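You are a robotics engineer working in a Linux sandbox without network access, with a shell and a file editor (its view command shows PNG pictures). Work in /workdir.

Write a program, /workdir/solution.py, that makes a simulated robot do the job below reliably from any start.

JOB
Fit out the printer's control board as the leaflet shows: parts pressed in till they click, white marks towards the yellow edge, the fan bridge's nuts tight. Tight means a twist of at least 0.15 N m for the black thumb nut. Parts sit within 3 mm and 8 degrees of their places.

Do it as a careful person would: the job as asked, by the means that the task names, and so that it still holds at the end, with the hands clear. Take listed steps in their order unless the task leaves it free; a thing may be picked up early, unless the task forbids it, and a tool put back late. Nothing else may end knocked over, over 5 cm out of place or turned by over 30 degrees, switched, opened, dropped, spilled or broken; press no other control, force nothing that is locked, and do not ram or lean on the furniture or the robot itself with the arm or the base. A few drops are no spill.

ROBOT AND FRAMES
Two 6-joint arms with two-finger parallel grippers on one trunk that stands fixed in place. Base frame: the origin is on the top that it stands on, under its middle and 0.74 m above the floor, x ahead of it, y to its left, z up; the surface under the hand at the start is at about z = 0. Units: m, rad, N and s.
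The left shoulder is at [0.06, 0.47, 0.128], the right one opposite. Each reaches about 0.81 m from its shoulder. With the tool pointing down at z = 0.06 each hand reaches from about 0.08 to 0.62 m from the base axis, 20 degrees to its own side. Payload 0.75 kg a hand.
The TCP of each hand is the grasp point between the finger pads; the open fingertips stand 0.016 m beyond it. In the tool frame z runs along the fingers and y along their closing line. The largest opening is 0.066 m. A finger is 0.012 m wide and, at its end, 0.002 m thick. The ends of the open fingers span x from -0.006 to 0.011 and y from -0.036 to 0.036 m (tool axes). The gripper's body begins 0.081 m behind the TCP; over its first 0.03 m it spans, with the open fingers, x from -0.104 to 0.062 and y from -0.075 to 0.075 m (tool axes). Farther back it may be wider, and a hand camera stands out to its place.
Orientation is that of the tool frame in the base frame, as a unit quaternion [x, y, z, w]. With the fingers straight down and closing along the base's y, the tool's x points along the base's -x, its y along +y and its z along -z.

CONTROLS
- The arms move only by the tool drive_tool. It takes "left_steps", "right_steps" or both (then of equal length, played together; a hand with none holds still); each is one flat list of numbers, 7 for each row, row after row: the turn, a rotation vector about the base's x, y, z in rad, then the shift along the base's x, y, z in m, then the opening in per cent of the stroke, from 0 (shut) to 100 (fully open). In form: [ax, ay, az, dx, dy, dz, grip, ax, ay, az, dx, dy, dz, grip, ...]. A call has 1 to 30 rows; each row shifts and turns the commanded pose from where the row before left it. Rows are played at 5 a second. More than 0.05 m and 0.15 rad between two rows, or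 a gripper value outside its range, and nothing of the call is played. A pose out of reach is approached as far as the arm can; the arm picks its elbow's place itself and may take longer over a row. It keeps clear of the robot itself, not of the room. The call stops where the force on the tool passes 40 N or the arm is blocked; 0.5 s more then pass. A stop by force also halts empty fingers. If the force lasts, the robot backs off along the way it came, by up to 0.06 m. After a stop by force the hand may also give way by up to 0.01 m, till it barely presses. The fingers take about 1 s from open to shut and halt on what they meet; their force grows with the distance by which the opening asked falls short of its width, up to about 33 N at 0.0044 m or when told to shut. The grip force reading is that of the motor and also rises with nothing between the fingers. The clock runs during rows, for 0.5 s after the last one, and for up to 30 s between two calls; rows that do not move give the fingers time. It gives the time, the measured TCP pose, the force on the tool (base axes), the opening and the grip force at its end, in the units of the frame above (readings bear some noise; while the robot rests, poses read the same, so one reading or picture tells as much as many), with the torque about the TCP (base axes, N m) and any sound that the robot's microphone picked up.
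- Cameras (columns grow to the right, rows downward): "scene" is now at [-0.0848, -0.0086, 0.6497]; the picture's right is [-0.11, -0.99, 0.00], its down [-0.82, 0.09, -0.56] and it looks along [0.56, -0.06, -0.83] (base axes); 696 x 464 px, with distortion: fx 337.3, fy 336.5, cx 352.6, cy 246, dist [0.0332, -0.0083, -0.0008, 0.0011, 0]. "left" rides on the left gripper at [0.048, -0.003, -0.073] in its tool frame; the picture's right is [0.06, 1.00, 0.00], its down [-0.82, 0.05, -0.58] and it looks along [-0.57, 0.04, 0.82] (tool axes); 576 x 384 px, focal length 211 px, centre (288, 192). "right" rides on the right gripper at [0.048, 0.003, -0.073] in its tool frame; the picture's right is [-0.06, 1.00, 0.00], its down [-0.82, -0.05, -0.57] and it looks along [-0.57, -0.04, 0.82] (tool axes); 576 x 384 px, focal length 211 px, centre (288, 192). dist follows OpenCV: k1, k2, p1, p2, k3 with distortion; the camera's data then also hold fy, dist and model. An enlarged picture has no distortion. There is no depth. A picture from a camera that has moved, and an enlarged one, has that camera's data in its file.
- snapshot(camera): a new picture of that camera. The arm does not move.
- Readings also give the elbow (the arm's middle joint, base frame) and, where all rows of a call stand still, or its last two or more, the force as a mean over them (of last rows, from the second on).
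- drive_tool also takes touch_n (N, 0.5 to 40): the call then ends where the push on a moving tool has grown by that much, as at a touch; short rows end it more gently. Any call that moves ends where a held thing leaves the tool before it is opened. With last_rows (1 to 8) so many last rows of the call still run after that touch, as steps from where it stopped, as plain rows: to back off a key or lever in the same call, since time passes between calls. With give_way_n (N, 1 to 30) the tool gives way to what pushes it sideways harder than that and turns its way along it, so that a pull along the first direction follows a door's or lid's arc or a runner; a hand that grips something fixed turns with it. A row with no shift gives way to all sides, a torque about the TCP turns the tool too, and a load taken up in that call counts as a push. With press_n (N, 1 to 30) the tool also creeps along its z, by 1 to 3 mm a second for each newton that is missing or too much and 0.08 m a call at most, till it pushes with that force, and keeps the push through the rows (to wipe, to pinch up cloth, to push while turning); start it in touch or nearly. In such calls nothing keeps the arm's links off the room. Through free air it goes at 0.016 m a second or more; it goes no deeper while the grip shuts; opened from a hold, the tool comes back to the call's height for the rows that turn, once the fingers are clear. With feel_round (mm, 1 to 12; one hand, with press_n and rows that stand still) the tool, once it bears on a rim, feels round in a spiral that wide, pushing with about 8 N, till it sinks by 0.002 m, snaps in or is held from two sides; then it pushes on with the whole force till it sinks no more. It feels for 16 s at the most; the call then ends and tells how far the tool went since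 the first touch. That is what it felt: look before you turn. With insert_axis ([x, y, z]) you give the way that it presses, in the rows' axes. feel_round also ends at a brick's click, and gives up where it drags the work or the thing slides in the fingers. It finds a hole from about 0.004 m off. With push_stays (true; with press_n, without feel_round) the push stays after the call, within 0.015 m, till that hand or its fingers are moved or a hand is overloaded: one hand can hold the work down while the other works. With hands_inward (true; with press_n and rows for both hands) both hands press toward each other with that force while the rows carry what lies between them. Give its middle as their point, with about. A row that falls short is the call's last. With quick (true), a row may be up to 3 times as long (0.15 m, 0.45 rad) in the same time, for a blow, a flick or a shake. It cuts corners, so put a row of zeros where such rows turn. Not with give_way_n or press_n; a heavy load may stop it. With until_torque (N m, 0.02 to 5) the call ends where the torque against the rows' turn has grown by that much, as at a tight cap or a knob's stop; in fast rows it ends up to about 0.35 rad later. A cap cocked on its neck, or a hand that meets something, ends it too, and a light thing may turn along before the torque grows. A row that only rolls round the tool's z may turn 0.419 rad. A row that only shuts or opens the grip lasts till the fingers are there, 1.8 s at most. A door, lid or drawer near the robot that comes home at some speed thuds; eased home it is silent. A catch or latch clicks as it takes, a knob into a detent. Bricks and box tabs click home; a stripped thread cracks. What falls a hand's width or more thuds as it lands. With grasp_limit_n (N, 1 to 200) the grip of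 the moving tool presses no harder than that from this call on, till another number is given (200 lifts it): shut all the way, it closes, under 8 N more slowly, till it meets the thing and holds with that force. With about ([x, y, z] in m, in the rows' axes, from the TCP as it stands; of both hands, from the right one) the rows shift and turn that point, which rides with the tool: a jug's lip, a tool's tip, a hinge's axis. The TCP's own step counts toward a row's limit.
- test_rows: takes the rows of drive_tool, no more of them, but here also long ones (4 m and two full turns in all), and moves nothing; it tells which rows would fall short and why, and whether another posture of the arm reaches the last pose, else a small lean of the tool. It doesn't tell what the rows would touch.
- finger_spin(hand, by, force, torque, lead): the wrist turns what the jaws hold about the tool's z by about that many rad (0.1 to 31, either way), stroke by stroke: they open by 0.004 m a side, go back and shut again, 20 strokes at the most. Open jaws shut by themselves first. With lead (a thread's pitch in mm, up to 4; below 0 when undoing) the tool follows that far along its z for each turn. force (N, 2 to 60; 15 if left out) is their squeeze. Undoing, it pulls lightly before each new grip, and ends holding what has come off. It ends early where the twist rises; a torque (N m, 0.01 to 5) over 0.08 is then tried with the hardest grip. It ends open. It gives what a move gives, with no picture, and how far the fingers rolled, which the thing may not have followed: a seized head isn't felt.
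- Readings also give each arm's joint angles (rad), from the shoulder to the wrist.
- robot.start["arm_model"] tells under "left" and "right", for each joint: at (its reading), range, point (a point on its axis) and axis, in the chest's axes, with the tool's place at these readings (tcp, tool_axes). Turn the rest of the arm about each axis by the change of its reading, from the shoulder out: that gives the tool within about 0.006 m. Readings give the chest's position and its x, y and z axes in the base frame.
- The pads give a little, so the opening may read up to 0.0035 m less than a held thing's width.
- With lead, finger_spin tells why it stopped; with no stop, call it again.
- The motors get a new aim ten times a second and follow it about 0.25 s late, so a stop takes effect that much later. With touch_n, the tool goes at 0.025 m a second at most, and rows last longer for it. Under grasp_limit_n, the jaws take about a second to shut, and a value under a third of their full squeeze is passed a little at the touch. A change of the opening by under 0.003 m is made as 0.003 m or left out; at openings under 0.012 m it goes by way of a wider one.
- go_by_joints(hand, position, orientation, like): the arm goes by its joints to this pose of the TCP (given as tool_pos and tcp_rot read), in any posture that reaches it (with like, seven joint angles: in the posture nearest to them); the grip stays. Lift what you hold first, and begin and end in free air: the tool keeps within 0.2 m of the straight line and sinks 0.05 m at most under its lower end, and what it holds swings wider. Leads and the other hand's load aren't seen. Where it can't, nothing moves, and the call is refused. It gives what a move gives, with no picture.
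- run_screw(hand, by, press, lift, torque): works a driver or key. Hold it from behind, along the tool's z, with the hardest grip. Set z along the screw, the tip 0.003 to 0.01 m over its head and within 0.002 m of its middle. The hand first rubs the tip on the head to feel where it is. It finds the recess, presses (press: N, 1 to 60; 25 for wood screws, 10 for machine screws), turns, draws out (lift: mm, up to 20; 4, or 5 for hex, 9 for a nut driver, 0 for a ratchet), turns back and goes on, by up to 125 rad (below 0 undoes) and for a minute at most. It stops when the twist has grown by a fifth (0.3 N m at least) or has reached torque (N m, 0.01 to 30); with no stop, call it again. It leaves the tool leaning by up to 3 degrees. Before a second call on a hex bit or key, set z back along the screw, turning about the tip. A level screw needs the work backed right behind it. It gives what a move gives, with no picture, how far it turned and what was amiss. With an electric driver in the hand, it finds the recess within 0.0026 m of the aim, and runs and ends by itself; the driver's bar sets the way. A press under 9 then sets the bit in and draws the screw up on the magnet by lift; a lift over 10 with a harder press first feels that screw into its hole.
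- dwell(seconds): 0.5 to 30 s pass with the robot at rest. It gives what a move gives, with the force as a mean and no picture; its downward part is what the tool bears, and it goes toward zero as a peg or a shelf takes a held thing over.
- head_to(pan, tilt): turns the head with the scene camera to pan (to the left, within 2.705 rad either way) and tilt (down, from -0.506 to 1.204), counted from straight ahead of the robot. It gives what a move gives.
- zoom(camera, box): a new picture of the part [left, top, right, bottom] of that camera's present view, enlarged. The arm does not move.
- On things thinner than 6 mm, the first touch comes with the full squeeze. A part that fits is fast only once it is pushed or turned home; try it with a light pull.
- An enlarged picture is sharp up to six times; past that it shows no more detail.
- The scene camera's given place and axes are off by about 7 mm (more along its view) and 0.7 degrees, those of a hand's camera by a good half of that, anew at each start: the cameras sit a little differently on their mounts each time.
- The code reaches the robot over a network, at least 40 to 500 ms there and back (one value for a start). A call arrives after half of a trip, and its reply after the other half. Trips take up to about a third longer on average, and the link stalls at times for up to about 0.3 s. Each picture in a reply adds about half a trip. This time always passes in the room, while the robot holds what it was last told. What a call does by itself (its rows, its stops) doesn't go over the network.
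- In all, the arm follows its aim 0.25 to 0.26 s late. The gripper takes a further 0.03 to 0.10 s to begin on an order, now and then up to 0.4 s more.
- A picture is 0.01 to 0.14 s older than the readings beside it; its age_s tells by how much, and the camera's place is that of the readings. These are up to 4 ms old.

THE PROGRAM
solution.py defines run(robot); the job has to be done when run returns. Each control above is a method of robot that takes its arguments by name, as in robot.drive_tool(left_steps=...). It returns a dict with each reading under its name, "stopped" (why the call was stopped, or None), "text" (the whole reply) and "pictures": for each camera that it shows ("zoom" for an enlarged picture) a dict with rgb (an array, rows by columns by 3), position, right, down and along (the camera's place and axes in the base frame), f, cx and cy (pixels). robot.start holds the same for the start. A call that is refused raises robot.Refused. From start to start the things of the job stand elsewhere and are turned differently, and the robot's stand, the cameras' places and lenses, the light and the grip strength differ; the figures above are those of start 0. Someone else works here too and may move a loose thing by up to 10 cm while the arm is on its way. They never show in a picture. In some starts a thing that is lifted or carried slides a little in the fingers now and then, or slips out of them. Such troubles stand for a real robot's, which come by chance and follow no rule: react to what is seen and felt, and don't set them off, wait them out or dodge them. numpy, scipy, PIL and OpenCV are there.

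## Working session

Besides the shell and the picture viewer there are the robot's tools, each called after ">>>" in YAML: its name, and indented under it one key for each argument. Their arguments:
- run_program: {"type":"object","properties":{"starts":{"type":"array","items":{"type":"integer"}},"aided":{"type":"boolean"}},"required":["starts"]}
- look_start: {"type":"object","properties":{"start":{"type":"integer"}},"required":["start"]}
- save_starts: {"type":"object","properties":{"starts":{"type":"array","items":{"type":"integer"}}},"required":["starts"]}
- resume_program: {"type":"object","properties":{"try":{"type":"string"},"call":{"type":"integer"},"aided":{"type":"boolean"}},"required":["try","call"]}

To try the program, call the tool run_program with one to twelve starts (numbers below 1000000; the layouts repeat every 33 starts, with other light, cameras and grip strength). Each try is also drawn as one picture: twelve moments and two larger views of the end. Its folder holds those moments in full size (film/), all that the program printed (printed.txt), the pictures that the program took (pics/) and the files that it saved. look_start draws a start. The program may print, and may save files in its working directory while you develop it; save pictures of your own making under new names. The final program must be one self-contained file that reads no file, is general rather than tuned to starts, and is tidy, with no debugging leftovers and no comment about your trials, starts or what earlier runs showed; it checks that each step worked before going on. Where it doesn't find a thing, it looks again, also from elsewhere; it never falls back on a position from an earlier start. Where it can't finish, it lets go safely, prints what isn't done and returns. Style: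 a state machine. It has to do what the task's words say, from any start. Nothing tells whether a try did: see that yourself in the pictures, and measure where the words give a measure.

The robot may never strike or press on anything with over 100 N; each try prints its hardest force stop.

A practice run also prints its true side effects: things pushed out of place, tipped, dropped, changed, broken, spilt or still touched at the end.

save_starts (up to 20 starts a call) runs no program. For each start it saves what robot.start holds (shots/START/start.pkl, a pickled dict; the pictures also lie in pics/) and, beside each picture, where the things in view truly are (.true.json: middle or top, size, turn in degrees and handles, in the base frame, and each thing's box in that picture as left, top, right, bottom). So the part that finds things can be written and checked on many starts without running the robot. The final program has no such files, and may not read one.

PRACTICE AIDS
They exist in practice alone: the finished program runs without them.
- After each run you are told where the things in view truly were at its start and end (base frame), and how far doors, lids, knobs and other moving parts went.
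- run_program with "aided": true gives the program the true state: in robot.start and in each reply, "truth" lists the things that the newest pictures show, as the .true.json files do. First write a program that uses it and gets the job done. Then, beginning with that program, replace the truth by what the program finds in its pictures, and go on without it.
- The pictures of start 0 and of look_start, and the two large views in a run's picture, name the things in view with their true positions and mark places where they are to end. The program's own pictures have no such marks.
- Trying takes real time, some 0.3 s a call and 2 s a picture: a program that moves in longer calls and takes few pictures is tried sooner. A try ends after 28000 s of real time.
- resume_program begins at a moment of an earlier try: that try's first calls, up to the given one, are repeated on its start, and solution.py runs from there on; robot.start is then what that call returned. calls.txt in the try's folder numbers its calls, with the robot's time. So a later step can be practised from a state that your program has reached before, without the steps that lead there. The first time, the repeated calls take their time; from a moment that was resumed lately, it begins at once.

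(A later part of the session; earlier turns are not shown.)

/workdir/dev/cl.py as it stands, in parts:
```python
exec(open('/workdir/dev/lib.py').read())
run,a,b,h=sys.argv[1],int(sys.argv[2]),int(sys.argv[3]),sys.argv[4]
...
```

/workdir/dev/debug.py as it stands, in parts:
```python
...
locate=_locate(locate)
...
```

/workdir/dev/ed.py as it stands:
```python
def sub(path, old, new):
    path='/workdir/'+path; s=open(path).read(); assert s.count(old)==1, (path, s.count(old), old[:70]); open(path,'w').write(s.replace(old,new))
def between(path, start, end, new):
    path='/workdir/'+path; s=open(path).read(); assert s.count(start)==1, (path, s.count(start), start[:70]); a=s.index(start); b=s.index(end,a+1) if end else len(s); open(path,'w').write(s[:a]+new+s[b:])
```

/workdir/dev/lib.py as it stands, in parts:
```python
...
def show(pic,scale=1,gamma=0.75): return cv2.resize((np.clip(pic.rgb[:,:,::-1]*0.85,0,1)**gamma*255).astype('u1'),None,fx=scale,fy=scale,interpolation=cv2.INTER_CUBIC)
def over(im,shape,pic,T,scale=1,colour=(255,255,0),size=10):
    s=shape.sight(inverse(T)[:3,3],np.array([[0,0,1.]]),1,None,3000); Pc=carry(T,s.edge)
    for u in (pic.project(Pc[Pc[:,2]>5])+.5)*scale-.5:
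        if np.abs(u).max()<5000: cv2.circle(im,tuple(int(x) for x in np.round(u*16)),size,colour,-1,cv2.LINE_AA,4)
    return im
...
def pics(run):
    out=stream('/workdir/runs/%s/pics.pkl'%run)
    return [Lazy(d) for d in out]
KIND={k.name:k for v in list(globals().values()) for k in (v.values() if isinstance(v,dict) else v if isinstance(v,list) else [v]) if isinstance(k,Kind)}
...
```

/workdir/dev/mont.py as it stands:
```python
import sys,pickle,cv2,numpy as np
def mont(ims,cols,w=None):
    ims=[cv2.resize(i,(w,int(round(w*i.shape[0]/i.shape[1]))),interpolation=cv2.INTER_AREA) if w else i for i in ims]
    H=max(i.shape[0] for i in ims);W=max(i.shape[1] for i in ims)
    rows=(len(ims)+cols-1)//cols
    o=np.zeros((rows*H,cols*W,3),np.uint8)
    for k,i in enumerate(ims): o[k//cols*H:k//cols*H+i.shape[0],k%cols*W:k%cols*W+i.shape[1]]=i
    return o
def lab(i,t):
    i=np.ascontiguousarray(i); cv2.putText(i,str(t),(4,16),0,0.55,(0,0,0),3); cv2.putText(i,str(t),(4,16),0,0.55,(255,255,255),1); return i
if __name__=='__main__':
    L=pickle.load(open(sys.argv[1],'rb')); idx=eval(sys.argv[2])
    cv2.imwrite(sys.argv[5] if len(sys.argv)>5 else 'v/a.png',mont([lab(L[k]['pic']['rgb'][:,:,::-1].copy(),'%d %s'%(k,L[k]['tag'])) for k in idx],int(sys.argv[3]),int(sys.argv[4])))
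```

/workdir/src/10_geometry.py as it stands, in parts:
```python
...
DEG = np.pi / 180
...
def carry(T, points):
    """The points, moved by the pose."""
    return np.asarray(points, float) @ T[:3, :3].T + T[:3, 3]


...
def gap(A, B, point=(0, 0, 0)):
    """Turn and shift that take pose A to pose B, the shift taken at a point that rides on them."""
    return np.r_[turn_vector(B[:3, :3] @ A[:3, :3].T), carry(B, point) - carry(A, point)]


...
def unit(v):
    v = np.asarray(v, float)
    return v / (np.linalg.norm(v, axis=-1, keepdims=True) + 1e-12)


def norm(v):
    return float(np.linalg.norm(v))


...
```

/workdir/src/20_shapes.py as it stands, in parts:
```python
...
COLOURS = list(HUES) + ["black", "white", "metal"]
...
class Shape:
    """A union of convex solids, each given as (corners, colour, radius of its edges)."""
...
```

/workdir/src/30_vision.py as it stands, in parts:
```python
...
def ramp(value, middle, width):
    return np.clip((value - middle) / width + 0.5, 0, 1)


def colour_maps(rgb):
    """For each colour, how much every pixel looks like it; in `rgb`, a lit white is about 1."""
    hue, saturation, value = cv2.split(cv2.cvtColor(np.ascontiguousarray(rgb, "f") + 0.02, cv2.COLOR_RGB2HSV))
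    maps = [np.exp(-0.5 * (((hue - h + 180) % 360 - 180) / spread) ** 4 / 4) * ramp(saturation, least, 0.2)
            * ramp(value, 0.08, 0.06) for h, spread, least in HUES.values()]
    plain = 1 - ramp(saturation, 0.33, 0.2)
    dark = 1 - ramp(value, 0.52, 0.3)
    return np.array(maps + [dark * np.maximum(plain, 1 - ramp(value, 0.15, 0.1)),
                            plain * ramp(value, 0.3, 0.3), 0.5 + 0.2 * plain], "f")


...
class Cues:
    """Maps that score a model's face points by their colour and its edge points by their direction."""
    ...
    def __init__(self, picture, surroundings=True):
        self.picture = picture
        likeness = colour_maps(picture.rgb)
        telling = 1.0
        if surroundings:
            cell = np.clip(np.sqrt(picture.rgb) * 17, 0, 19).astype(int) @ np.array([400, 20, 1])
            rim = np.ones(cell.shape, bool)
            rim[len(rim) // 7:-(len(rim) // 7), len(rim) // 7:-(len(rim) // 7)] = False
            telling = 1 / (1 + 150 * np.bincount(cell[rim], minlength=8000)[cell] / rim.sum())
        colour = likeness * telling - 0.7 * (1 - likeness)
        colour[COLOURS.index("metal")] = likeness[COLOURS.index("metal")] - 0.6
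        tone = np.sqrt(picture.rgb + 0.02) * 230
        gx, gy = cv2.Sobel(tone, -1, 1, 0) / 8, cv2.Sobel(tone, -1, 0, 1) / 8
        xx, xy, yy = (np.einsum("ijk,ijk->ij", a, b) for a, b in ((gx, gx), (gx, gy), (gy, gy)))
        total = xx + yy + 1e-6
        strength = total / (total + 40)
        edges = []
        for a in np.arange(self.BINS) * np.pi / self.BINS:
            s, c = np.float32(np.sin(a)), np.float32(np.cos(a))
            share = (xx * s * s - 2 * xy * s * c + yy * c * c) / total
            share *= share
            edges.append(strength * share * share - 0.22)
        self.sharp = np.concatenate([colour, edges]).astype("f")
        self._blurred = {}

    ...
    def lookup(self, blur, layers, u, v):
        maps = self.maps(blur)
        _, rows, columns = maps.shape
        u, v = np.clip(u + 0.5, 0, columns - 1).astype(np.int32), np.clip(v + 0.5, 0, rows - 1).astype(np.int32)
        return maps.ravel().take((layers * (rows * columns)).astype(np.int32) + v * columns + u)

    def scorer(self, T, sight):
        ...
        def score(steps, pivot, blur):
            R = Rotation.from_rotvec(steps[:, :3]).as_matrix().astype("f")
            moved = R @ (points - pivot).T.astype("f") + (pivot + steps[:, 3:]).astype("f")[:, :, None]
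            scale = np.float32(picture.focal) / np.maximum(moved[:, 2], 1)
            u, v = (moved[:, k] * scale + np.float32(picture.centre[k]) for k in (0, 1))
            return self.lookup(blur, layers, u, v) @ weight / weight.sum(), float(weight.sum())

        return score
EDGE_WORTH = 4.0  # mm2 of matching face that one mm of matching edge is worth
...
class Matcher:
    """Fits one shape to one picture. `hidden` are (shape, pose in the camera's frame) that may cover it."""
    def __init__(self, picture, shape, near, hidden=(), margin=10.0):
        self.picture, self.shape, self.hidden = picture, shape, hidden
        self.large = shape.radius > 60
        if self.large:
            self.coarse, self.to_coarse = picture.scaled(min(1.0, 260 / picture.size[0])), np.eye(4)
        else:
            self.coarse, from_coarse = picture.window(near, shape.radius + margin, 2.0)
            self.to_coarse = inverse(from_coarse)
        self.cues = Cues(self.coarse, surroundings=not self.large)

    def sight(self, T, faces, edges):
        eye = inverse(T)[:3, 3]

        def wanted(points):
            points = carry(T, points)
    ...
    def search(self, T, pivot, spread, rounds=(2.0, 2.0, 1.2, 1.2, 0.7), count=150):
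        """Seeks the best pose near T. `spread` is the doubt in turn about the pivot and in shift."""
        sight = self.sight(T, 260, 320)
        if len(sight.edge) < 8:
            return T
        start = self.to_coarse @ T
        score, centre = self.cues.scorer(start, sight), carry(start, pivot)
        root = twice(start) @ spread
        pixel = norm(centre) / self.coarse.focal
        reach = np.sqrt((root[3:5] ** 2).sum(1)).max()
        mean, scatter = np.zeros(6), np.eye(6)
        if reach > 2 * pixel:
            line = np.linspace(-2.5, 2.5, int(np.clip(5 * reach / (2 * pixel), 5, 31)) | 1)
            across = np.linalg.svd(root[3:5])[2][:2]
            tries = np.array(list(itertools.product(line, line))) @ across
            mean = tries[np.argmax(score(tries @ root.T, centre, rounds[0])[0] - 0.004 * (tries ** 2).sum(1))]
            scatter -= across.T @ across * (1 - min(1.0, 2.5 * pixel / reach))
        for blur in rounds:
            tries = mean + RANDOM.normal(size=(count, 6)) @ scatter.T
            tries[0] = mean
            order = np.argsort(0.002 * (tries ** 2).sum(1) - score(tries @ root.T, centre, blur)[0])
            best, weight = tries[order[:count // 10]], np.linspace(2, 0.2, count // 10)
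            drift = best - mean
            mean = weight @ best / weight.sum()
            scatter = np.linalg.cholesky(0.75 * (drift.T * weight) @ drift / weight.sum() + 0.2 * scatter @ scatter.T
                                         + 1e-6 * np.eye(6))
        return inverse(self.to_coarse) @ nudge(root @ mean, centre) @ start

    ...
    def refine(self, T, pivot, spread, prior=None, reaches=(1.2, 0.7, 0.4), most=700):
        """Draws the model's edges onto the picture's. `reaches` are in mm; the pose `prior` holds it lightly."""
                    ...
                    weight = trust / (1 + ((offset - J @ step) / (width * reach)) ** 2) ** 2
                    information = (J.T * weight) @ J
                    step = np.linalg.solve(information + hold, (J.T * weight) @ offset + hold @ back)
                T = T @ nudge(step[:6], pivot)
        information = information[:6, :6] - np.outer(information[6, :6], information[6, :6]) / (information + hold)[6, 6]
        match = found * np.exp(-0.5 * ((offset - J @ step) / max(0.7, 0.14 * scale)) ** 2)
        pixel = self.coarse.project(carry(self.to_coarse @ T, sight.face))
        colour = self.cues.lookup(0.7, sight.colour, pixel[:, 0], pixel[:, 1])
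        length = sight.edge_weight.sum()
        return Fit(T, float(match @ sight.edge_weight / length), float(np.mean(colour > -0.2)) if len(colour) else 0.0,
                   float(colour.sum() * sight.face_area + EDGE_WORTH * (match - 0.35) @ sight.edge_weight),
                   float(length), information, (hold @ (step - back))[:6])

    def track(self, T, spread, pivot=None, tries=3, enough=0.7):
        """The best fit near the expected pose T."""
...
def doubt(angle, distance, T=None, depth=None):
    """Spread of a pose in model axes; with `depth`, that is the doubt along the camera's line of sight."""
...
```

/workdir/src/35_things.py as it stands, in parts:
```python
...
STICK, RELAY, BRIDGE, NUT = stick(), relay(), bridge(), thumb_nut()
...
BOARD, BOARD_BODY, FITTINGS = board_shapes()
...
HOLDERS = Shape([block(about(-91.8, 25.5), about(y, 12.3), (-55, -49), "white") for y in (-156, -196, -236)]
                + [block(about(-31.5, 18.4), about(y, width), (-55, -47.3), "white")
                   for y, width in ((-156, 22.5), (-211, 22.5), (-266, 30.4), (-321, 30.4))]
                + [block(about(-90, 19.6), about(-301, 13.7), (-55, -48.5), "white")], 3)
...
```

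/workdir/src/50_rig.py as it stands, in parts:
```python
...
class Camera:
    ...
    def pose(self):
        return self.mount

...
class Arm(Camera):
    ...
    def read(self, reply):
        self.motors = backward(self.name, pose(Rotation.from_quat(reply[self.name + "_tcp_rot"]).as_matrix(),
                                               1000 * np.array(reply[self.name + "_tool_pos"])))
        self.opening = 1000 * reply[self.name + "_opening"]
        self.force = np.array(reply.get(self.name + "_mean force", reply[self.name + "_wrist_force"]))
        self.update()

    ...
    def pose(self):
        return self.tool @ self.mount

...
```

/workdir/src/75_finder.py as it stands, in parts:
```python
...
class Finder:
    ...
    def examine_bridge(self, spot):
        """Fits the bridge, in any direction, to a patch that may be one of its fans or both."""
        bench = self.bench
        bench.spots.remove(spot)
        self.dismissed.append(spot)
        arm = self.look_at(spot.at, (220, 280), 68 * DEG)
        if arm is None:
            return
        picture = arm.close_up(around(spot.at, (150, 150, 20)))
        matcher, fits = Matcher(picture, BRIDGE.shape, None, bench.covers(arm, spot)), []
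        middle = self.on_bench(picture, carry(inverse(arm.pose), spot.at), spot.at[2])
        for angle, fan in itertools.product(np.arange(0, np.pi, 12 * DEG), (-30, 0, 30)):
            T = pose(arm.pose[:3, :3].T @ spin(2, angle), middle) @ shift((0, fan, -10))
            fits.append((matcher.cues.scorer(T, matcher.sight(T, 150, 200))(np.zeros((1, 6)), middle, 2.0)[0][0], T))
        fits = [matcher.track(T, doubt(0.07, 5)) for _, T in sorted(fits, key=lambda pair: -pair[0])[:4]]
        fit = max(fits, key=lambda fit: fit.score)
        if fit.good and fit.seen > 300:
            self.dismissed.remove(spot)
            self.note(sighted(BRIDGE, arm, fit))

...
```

View /workdir/v/a.png

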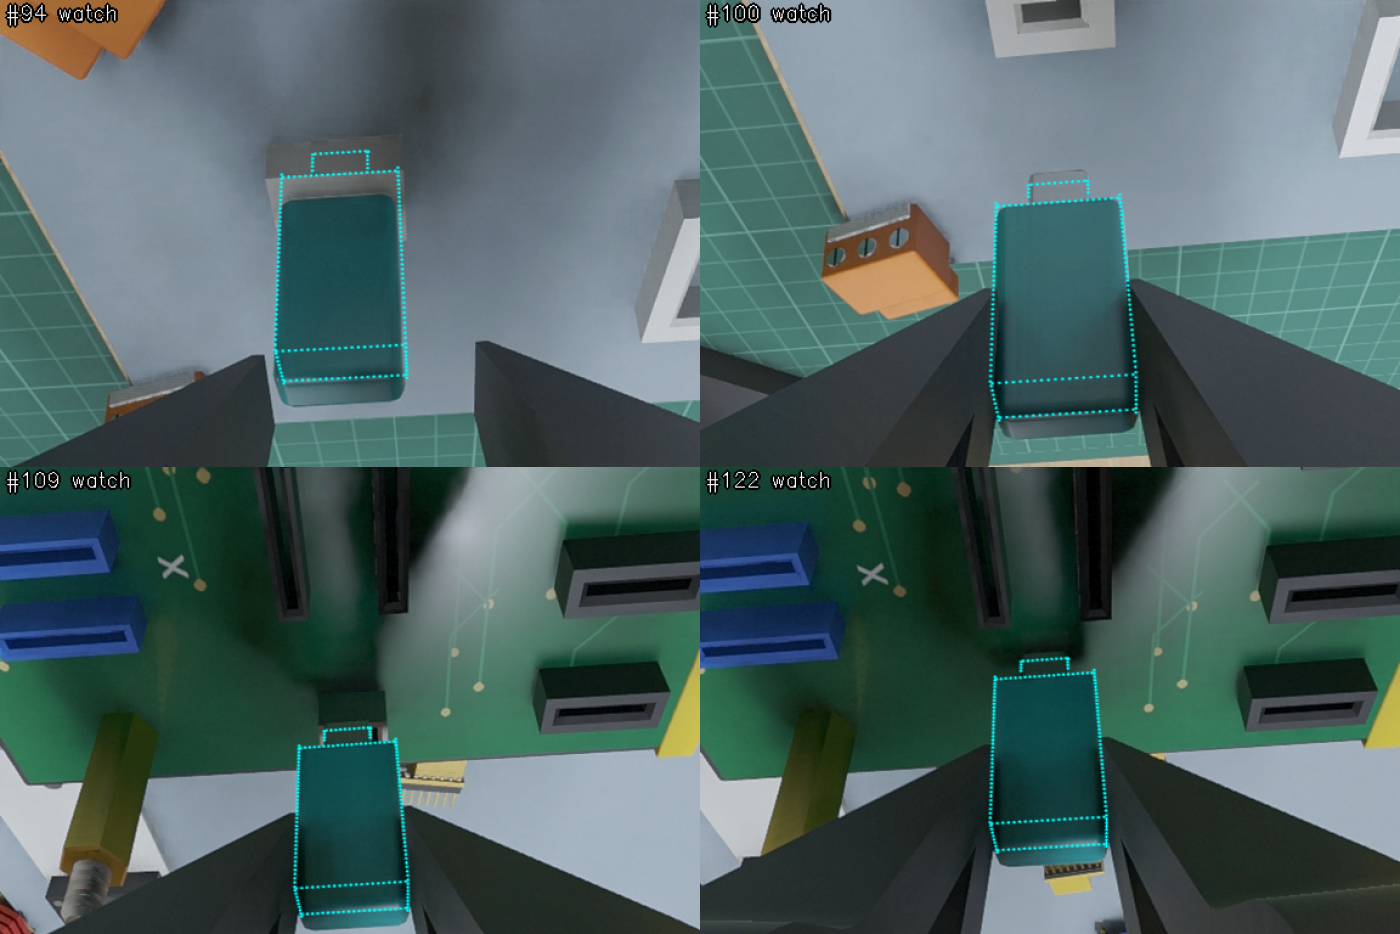

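```bash
cd /workdir; cat > /tmp/t5.py <<'EOF'
exec(open('/workdir/dev/lib.py').read())
ims=[]
for d in pics('028_start3'):
    if d['n'] in(94,100,109) and d['tag']=='watch':
        P=d['P']; sh=STICK.shape; hid=[(Shape(s,3) if len(s)<8 else BOARD_BODY if len(s)>20 else HOLDERS,p) for s,p in d['hidden']]
        m=Matcher(P,sh,carry(d['prior'],sh.middle),hid,13)
        fits=[m.refine(d['T'],sh.middle,doubt(.04,2.5)),m.refine(d['prior'],sh.middle,doubt(.04,2.5))]
        for k in range(12):
            fits.append(m.refine(m.search(d['prior'],sh.middle,doubt(.12,3)),sh.middle,doubt(.12,3)))
        for f in fits[:2]+sorted(fits[2:],key=lambda f:-f.score)[:5]:
            g=gap(d['T'],f.pose,sh.middle); print(d['n'],'score %.0f e %.2f c %.2f seen %.0f'%(f.score,f.edges,f.colour,f.seen),g[:3]/DEG,g[3:])
        f=max(fits,key=lambda f:f.score)
        im=over(show(P),sh,P,f.pose); over(im,sh,P,d['prior'],colour=(0,0,255)); ims+=[im]
        ims.append(cv2.cvtColor((np.clip(m.cues.sharp[COLOURS.index('teal')]*.5+.5,0,1)*255).astype('u1'),cv2.COLOR_GRAY2BGR))
        ims[-1]=cv2.copyMakeBorder(cv2.resize(ims[-1],(384,384)),0,0,96,96,0)
cv2.imwrite('v/a.png',mont(ims[::2]+ims[1::2],3,560))
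EOF
python3 /tmp/t5.py
```

```text
94 score 482 e 0.69 c 0.87 seen 82 [-0.29 -0.04  0.16] [-0.01 -0.04  0.07]
94 score 153 e 0.18 c 0.66 seen 81 [ 1.19 -0.39 -0.91] [3.5  2.85 2.51]
94 score 505 e 0.65 c 0.96 seen 77 [-5.87 -1.48  0.97] [-0.45  0.04  4.86]
94 score 504 e 0.65 c 0.95 seen 77 [-5.9  -1.47  0.91] [-0.45  0.09  4.65]
94 score 503 e 0.66 c 0.95 seen 76 [-6.38 -1.74  1.1 ] [-0.45  0.31  4.  ]
94 score 502 e 0.65 c 0.96 seen 76 [-6.06 -1.65  1.05] [-0.45  0.09  4.78]
94 score 502 e 0.65 c 0.95 seen 76 [-6.29 -1.91  1.18] [-0.46  0.25  4.27]
100 score 223 e 0.57 c 0.77 seen 96 [ 0.09 -0.2  -0.06] [ 0.02 -0.08  0.44]
100 score 137 e 0.39 c 0.74 seen 102 [10.13 -0.56  0.04] [ 0.2  -1.29 -0.65]
100 score 223 e 0.51 c 0.81 seen 93 [-2.53  0.39 -0.16] [ 0.04 -1.25  3.49]
100 score 223 e 0.51 c 0.82 seen 92 [-2.29 -0.07 -0.29] [-0.02 -1.31  3.84]
100 score 221 e 0.52 c 0.80 seen 93 [-2.76  0.52 -0.16] [ 0.03 -1.18  3.15]
100 score 215 e 0.50 c 0.81 seen 94 [-2.65  0.1  -0.52] [-0.1  -1.2   3.23]
100 score 214 e 0.44 c 0.92 seen 70 [-17.61   3.28   0.66] [ 0.29 -5.07  8.51]
109 score 450 e 0.53 c 0.93 seen 96 [ 0.72 -0.06 -0.16] [ 0.05  0.1  -0.01]
109 score 439 e 0.51 c 0.92 seen 96 [ 0.49 -0.02 -0.1 ] [ 0.04  0.14 -0.24]
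109 score 456 e 0.56 c 0.93 seen 85 [-0.22  0.1  -0.49] [-0.05 -0.75  2.71]
109 score 455 e 0.54 c 0.93 seen 84 [ 0.11  0.12 -0.54] [-0.04 -0.82  3.1 ]
109 score 452 e 0.55 c 0.92 seen 84 [-0.05 -0.03 -0.45] [-0.04 -0.79  2.93]
109 score 451 e 0.53 c 0.93 seen 83 [ 0.44 -0.01 -0.43] [-0.06 -0.89  3.51]
109 score 451 e 0.56 c 0.92 seen 85 [-0.28 -0.25 -0.4 ] [-0.06 -0.74  2.61]
```

View /workdir/v/a.png

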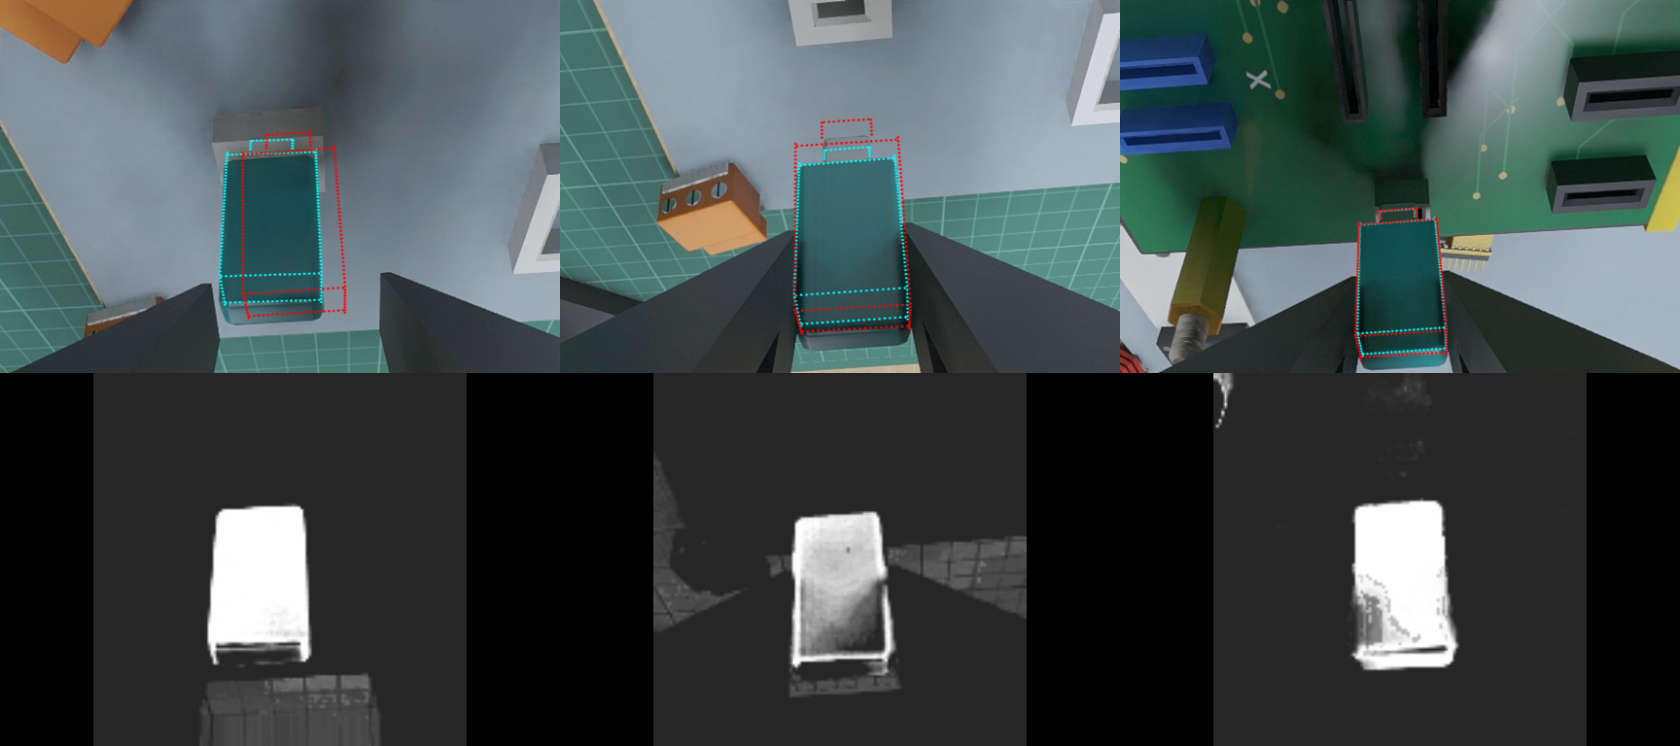

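```bash
cd /workdir; mkdir -p bak; cp -r src bak/src_029; cat > /tmp/e3.py <<'EOF'
exec(open('/workdir/dev/ed.py').read())
sub('src/30_vision.py','''def colour_maps(rgb):
    """For each colour, how much every pixel looks like it; in `rgb`, a lit white is about 1."""''','''def colour_maps(rgb, sheen=0.0):
    """For each colour, how much every pixel looks like it, if it may be paler by a share; a lit white is about 1."""''')
sub('src/30_vision.py','* ramp(saturation, least, 0.2)\n','* ramp(saturation / (1 - sheen), least, 0.2)\n')
sub('src/30_vision.py','''        colour = likeness * telling - 0.7 * (1 - likeness)
''','''        colour = likeness * telling - 0.7 * (1 - likeness)
        if surroundings:
            colour += 1.2 * telling * (colour_maps(picture.rgb, 0.65) - likeness)
''')
sub('src/30_vision.py','''        self.cues = Cues(self.coarse, surroundings=not self.large)
''','''        self.cues = Cues(self.coarse, surroundings=not self.large)

    def nearness(self, T):
        """How much larger the shape looks at this pose than at the distance that scores are reckoned for."""
        return 1.0 if self.large else self.coarse.focal / 2 / norm(carry(T, self.shape.middle))
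''')
sub('src/30_vision.py','''        length = sight.edge_weight.sum()
''','''        length, size = sight.edge_weight.sum(), self.nearness(T)
''')
sub('src/30_vision.py','float(colour.sum() * sight.face_area + EDGE_WORTH * (match - 0.35) @ sight.edge_weight)','float(colour.sum() * sight.face_area * size ** 2 + EDGE_WORTH * (match - 0.35) @ sight.edge_weight * size)')
sub('src/30_vision.py','''            return self.lookup(blur, layers, u, v) @ weight / weight.sum(), float(weight.sum())
''','''            size = np.float32(pivot[2]) / (pivot[2] + steps[:, 5])
            return self.lookup(blur, layers, u, v) @ weight / weight.sum() * size ** 1.5
''')
sub('src/30_vision.py','centre, rounds[0])[0] - 0.004','centre, rounds[0]) - 0.004')
sub('src/30_vision.py','centre, blur)[0])','centre, blur))')
sub('src/75_finder.py','middle, 2.0)[0][0], T))','middle, 2.0)[0], T))')
EOF
python3 /tmp/e3.py; python3 /tmp/t5.py
```

```text
94 score 523 e 0.69 c 0.91 seen 82 [-0.29 -0.04  0.16] [-0.01 -0.04  0.07]
94 score 215 e 0.18 c 0.75 seen 81 [ 1.19 -0.39 -0.91] [3.5  2.85 2.51]
94 score 613 e 0.79 c 0.94 seen 97 [-1.22  0.91 -0.44] [ 0.13  3.88 -1.79]
94 score 612 e 0.79 c 0.94 seen 97 [-1.23  1.06 -0.5 ] [ 0.14  3.88 -1.75]
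94 score 612 e 0.79 c 0.94 seen 97 [-1.22  0.84 -0.4 ] [ 0.12  3.87 -1.74]
94 score 611 e 0.79 c 0.94 seen 97 [-1.26  1.18 -0.56] [ 0.14  3.93 -1.96]
94 score 611 e 0.79 c 0.94 seen 97 [-1.21  0.97 -0.45] [ 0.13  3.89 -1.81]
100 score 418 e 0.57 c 0.98 seen 96 [ 0.09 -0.2  -0.06] [ 0.02 -0.08  0.44]
100 score 330 e 0.39 c 0.91 seen 102 [10.13 -0.56  0.04] [ 0.2  -1.29 -0.65]
100 score 435 e 0.61 c 0.99 seen 95 [ 1.52 -0.66 -0.15] [ 0.04 -0.37  2.17]
100 score 416 e 0.58 c 0.99 seen 97 [ 1.13 -0.05 -0.61] [ 0.1  -0.32  1.78]
100 score 411 e 0.56 c 0.98 seen 97 [ 0.83  0.05 -0.53] [ 0.09 -0.26  1.44]
100 score 410 e 0.56 c 0.98 seen 97 [ 0.53 -0.02 -0.34] [ 0.04 -0.2   1.14]
100 score 403 e 0.54 c 0.98 seen 98 [-0.21  0.39 -0.48] [ 0.06 -0.04  0.14]
109 score 468 e 0.53 c 0.95 seen 96 [ 0.72 -0.06 -0.16] [ 0.05  0.1  -0.01]
109 score 459 e 0.51 c 0.94 seen 96 [ 0.49 -0.02 -0.1 ] [ 0.04  0.14 -0.24]
109 score 516 e 0.62 c 0.95 seen 89 [10.06  1.03 -0.69] [ 0.12  1.14 -0.24]
109 score 514 e 0.61 c 0.95 seen 91 [10.02  0.84 -0.6 ] [ 0.12  1.15 -0.3 ]
109 score 508 e 0.59 c 0.95 seen 90 [ 9.28  0.81 -0.7 ] [ 0.25  1.33 -1.24]
109 score 503 e 0.59 c 0.93 seen 90 [ 9.24  0.93 -0.77] [ 0.25  1.34 -1.34]
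109 score 501 e 0.58 c 0.94 seen 91 [ 9.28  1.22 -0.94] [ 0.24  1.34 -1.26]
```

View /workdir/v/a.png

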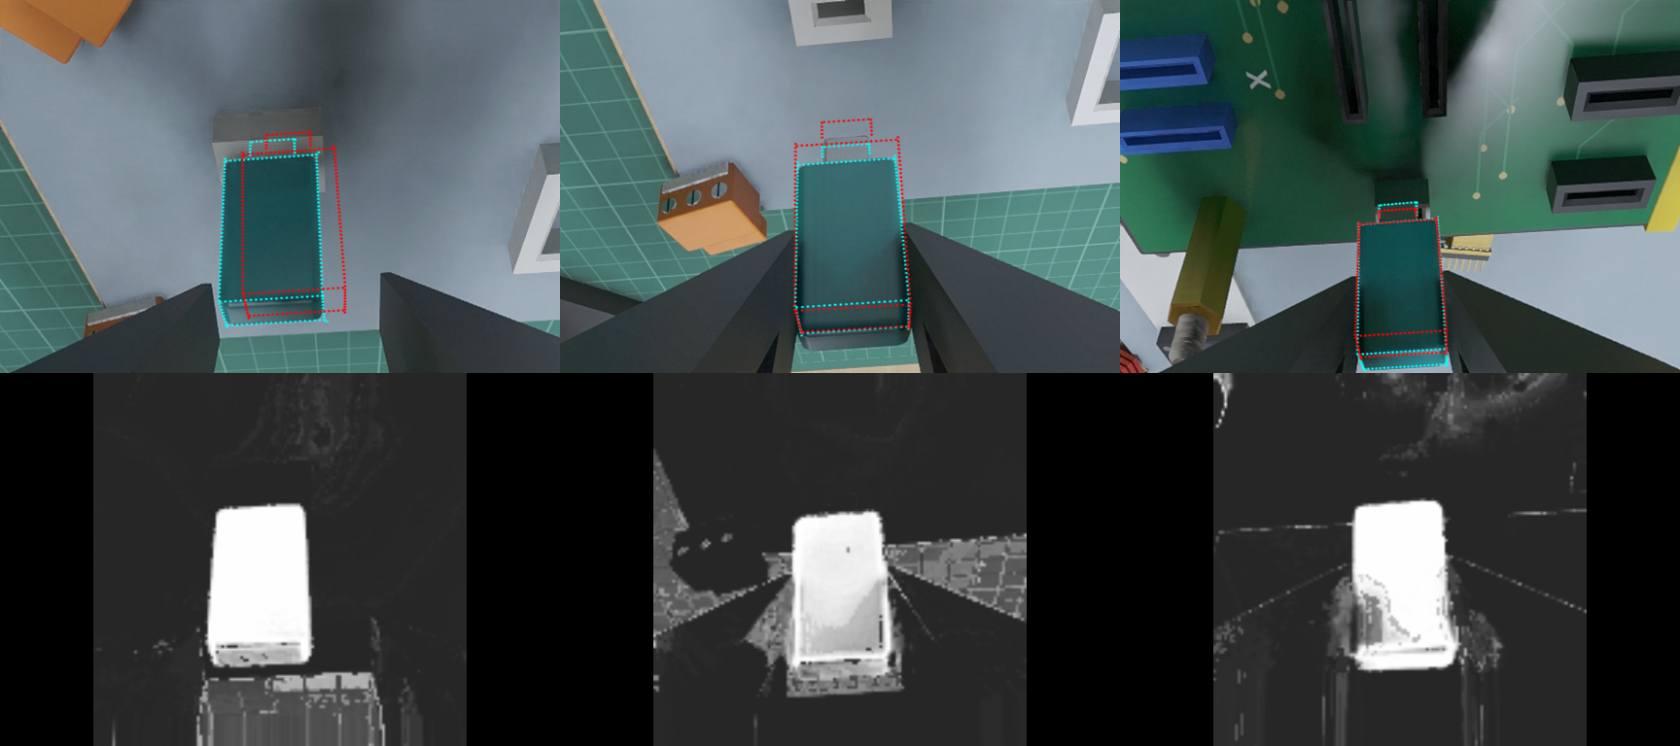

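```bash
cd /workdir; cat >> dev/lib.py <<'EOF'
_SHAPES={}
def hid(d):
    out=[]
    for s,p in d['hidden']:
        key=(len(s),round(float(sum(np.abs(c[0]).sum() for c in s)),2))
        if key not in _SHAPES: _SHAPES[key]=Shape(s,3)
        out.append((_SHAPES[key],p))
    return out
EOF
cat > dev/regress.py <<'EOF'
exec(open('/workdir/dev/lib.py').read())
ims=[];n=0; dz={}
for run in sys.argv[1:]:
  for d in pics(run):
    if d['tag'] not in('watch','BAD','locate'): continue
    k=KIND[d['kind']]; sh=k.shape; P=d['P']; n+=1
    if d['tag']=='locate':
        if n%3: continue
        f=locate(P,k,d['near'],hid(d))
    else:
        f=Matcher(P,sh,carry(d['prior'],sh.middle),hid(d),8+2*d['doubt'][1]).track(d['prior'],doubt(*d['doubt']))
    g=min((gap(d['T'],f.pose@S@F,sh.middle) for S in k.symmetry for F in (np.eye(4),k.flip) if F is not None),key=lambda g:norm(g[:3])); ray=unit(carry(d['T'],sh.middle))
    side=norm(g[3:]-ray*(g[3:]@ray)); dz.setdefault(k.name,[]).append(g[3:]@ray)
    if side>0.7 or norm(g[:3])>4*DEG or f.good!=(d['tag']!='BAD') or abs(g[3:]@ray)>3.5:
        print(run,d['n'],d['tag'],k.name,'e %.2f c %.2f'%(f.edges,f.colour),'turn %.1f side %.1f depth %.1f'%(norm(g[:3])/DEG,side,g[3:]@ray))
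        ims.append(lab(over(over(show(P),sh,P,d['T'],colour=(0,0,255)),sh,P,f.pose),run[2:3]+run[-2:]+' #%d'%d['n']))
print(n,{k:(round(np.median(v),1),round(np.std(v),1)) for k,v in dz.items()})
if ims: cv2.imwrite('/workdir/v/a.png',mont(ims[:20],5,360))
EOF
time python3 dev/regress.py 027_start1 027_start2 027_start3 027_start4 028_start4 028_start0
```

```text
027_start1 60 locate yellow fuse e 0.53 c 0.97 turn 64.2 side 1.5 depth -18.9
027_start1 63 BAD gold driver e 0.06 c 0.15 turn 0.1 side 0.9 depth 0.6
027_start1 71 locate yellow fuse e 0.44 c 0.97 turn 81.1 side 8.1 depth -5.1
027_start1 126 watch red fuse e 0.69 c 0.98 turn 4.1 side 0.4 depth 0.2
027_start1 156 locate blue fuse e 0.45 c 0.80 turn 144.1 side 5.7 depth -24.1
027_start1 188 watch blue fuse e 0.38 c 0.89 turn 0.4 side 0.4 depth 0.0
027_start1 197 watch blue fuse e 0.32 c 0.93 turn 0.5 side 0.4 depth 0.0
027_start2 123 BAD green terminal block e 0.68 c 0.18 turn 1.1 side 0.3 depth 0.2
027_start2 124 BAD green terminal block e 0.74 c 0.18 turn 2.3 side 0.3 depth -1.6
027_start2 132 BAD green terminal block e 0.70 c 0.18 turn 1.1 side 0.3 depth 0.3
027_start2 133 BAD green terminal block e 0.74 c 0.22 turn 2.2 side 0.2 depth -1.0
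027_start2 141 BAD green terminal block e 0.65 c 0.18 turn 0.4 side 0.2 depth 0.1
027_start2 150 BAD green terminal block e 0.63 c 0.19 turn 1.6 side 0.2 depth -0.0
027_start2 163 watch relay e 0.64 c 0.94 turn 4.1 side 0.1 depth -1.5
027_start3 102 locate stick e 0.67 c 0.95 turn 6.3 side 1.2 depth -1.6
027_start3 128 watch stick e 0.72 c 0.76 turn 0.3 side 3.1 depth 1.0
027_start3 235 watch yellow fuse e 0.59 c 0.99 turn 0.4 side 3.7 depth 0.3
027_start3 274 watch yellow fuse e 0.80 c 0.99 turn 1.1 side 3.3 depth 0.5
027_start4 55 locate blue fuse e 0.66 c 1.00 turn 4.7 side 0.2 depth -2.1
027_start4 152 watch wireless module e 0.77 c 0.98 turn 4.6 side 0.4 depth -0.4
028_start4 157 locate stick e 0.72 c 0.91 turn 6.4 side 1.0 depth -11.9
028_start4 170 locate stick e 0.57 c 0.94 turn 60.1 side 1.5 depth 0.4
028_start4 197 watch stick e 0.76 c 0.96 turn 3.6 side 1.0 depth 0.7
028_start4 201 locate blue driver e 0.38 c 0.86 turn 7.9 side 0.3 depth -1.4
163 {'yellow fuse': (np.float64(-0.2), np.float64(5.6)), 'gold driver': (np.float64(-0.1), np.float64(0.3)), 'red fuse': (np.float64(0.1), np.float64(0.3)), 'blue fuse': (np.float64(0.0), np.float64(5.7)), 'relay': (np.float64(-0.2), np.float64(1.2)), 'green terminal block': (np.float64(-0.3), np.float64(0.9)), 'stick': (np.float64(-0.1), np.float64(2.6)), 'orange terminal block': (np.float64(-0.1), np.float64(1.1)), 'blue driver': (np.float64(-0.2), np.float64(0.4)), 'processor': (np.float64(0.1), np.float64(0.3)), 'wireless module': (np.float64(-0.0), np.float64(0.1)), 'fan bridge': (np.float64(0.0), np.float64(0.1))}
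real	0m12.695s
user	0m12.571s
sys	0m0.104s
```

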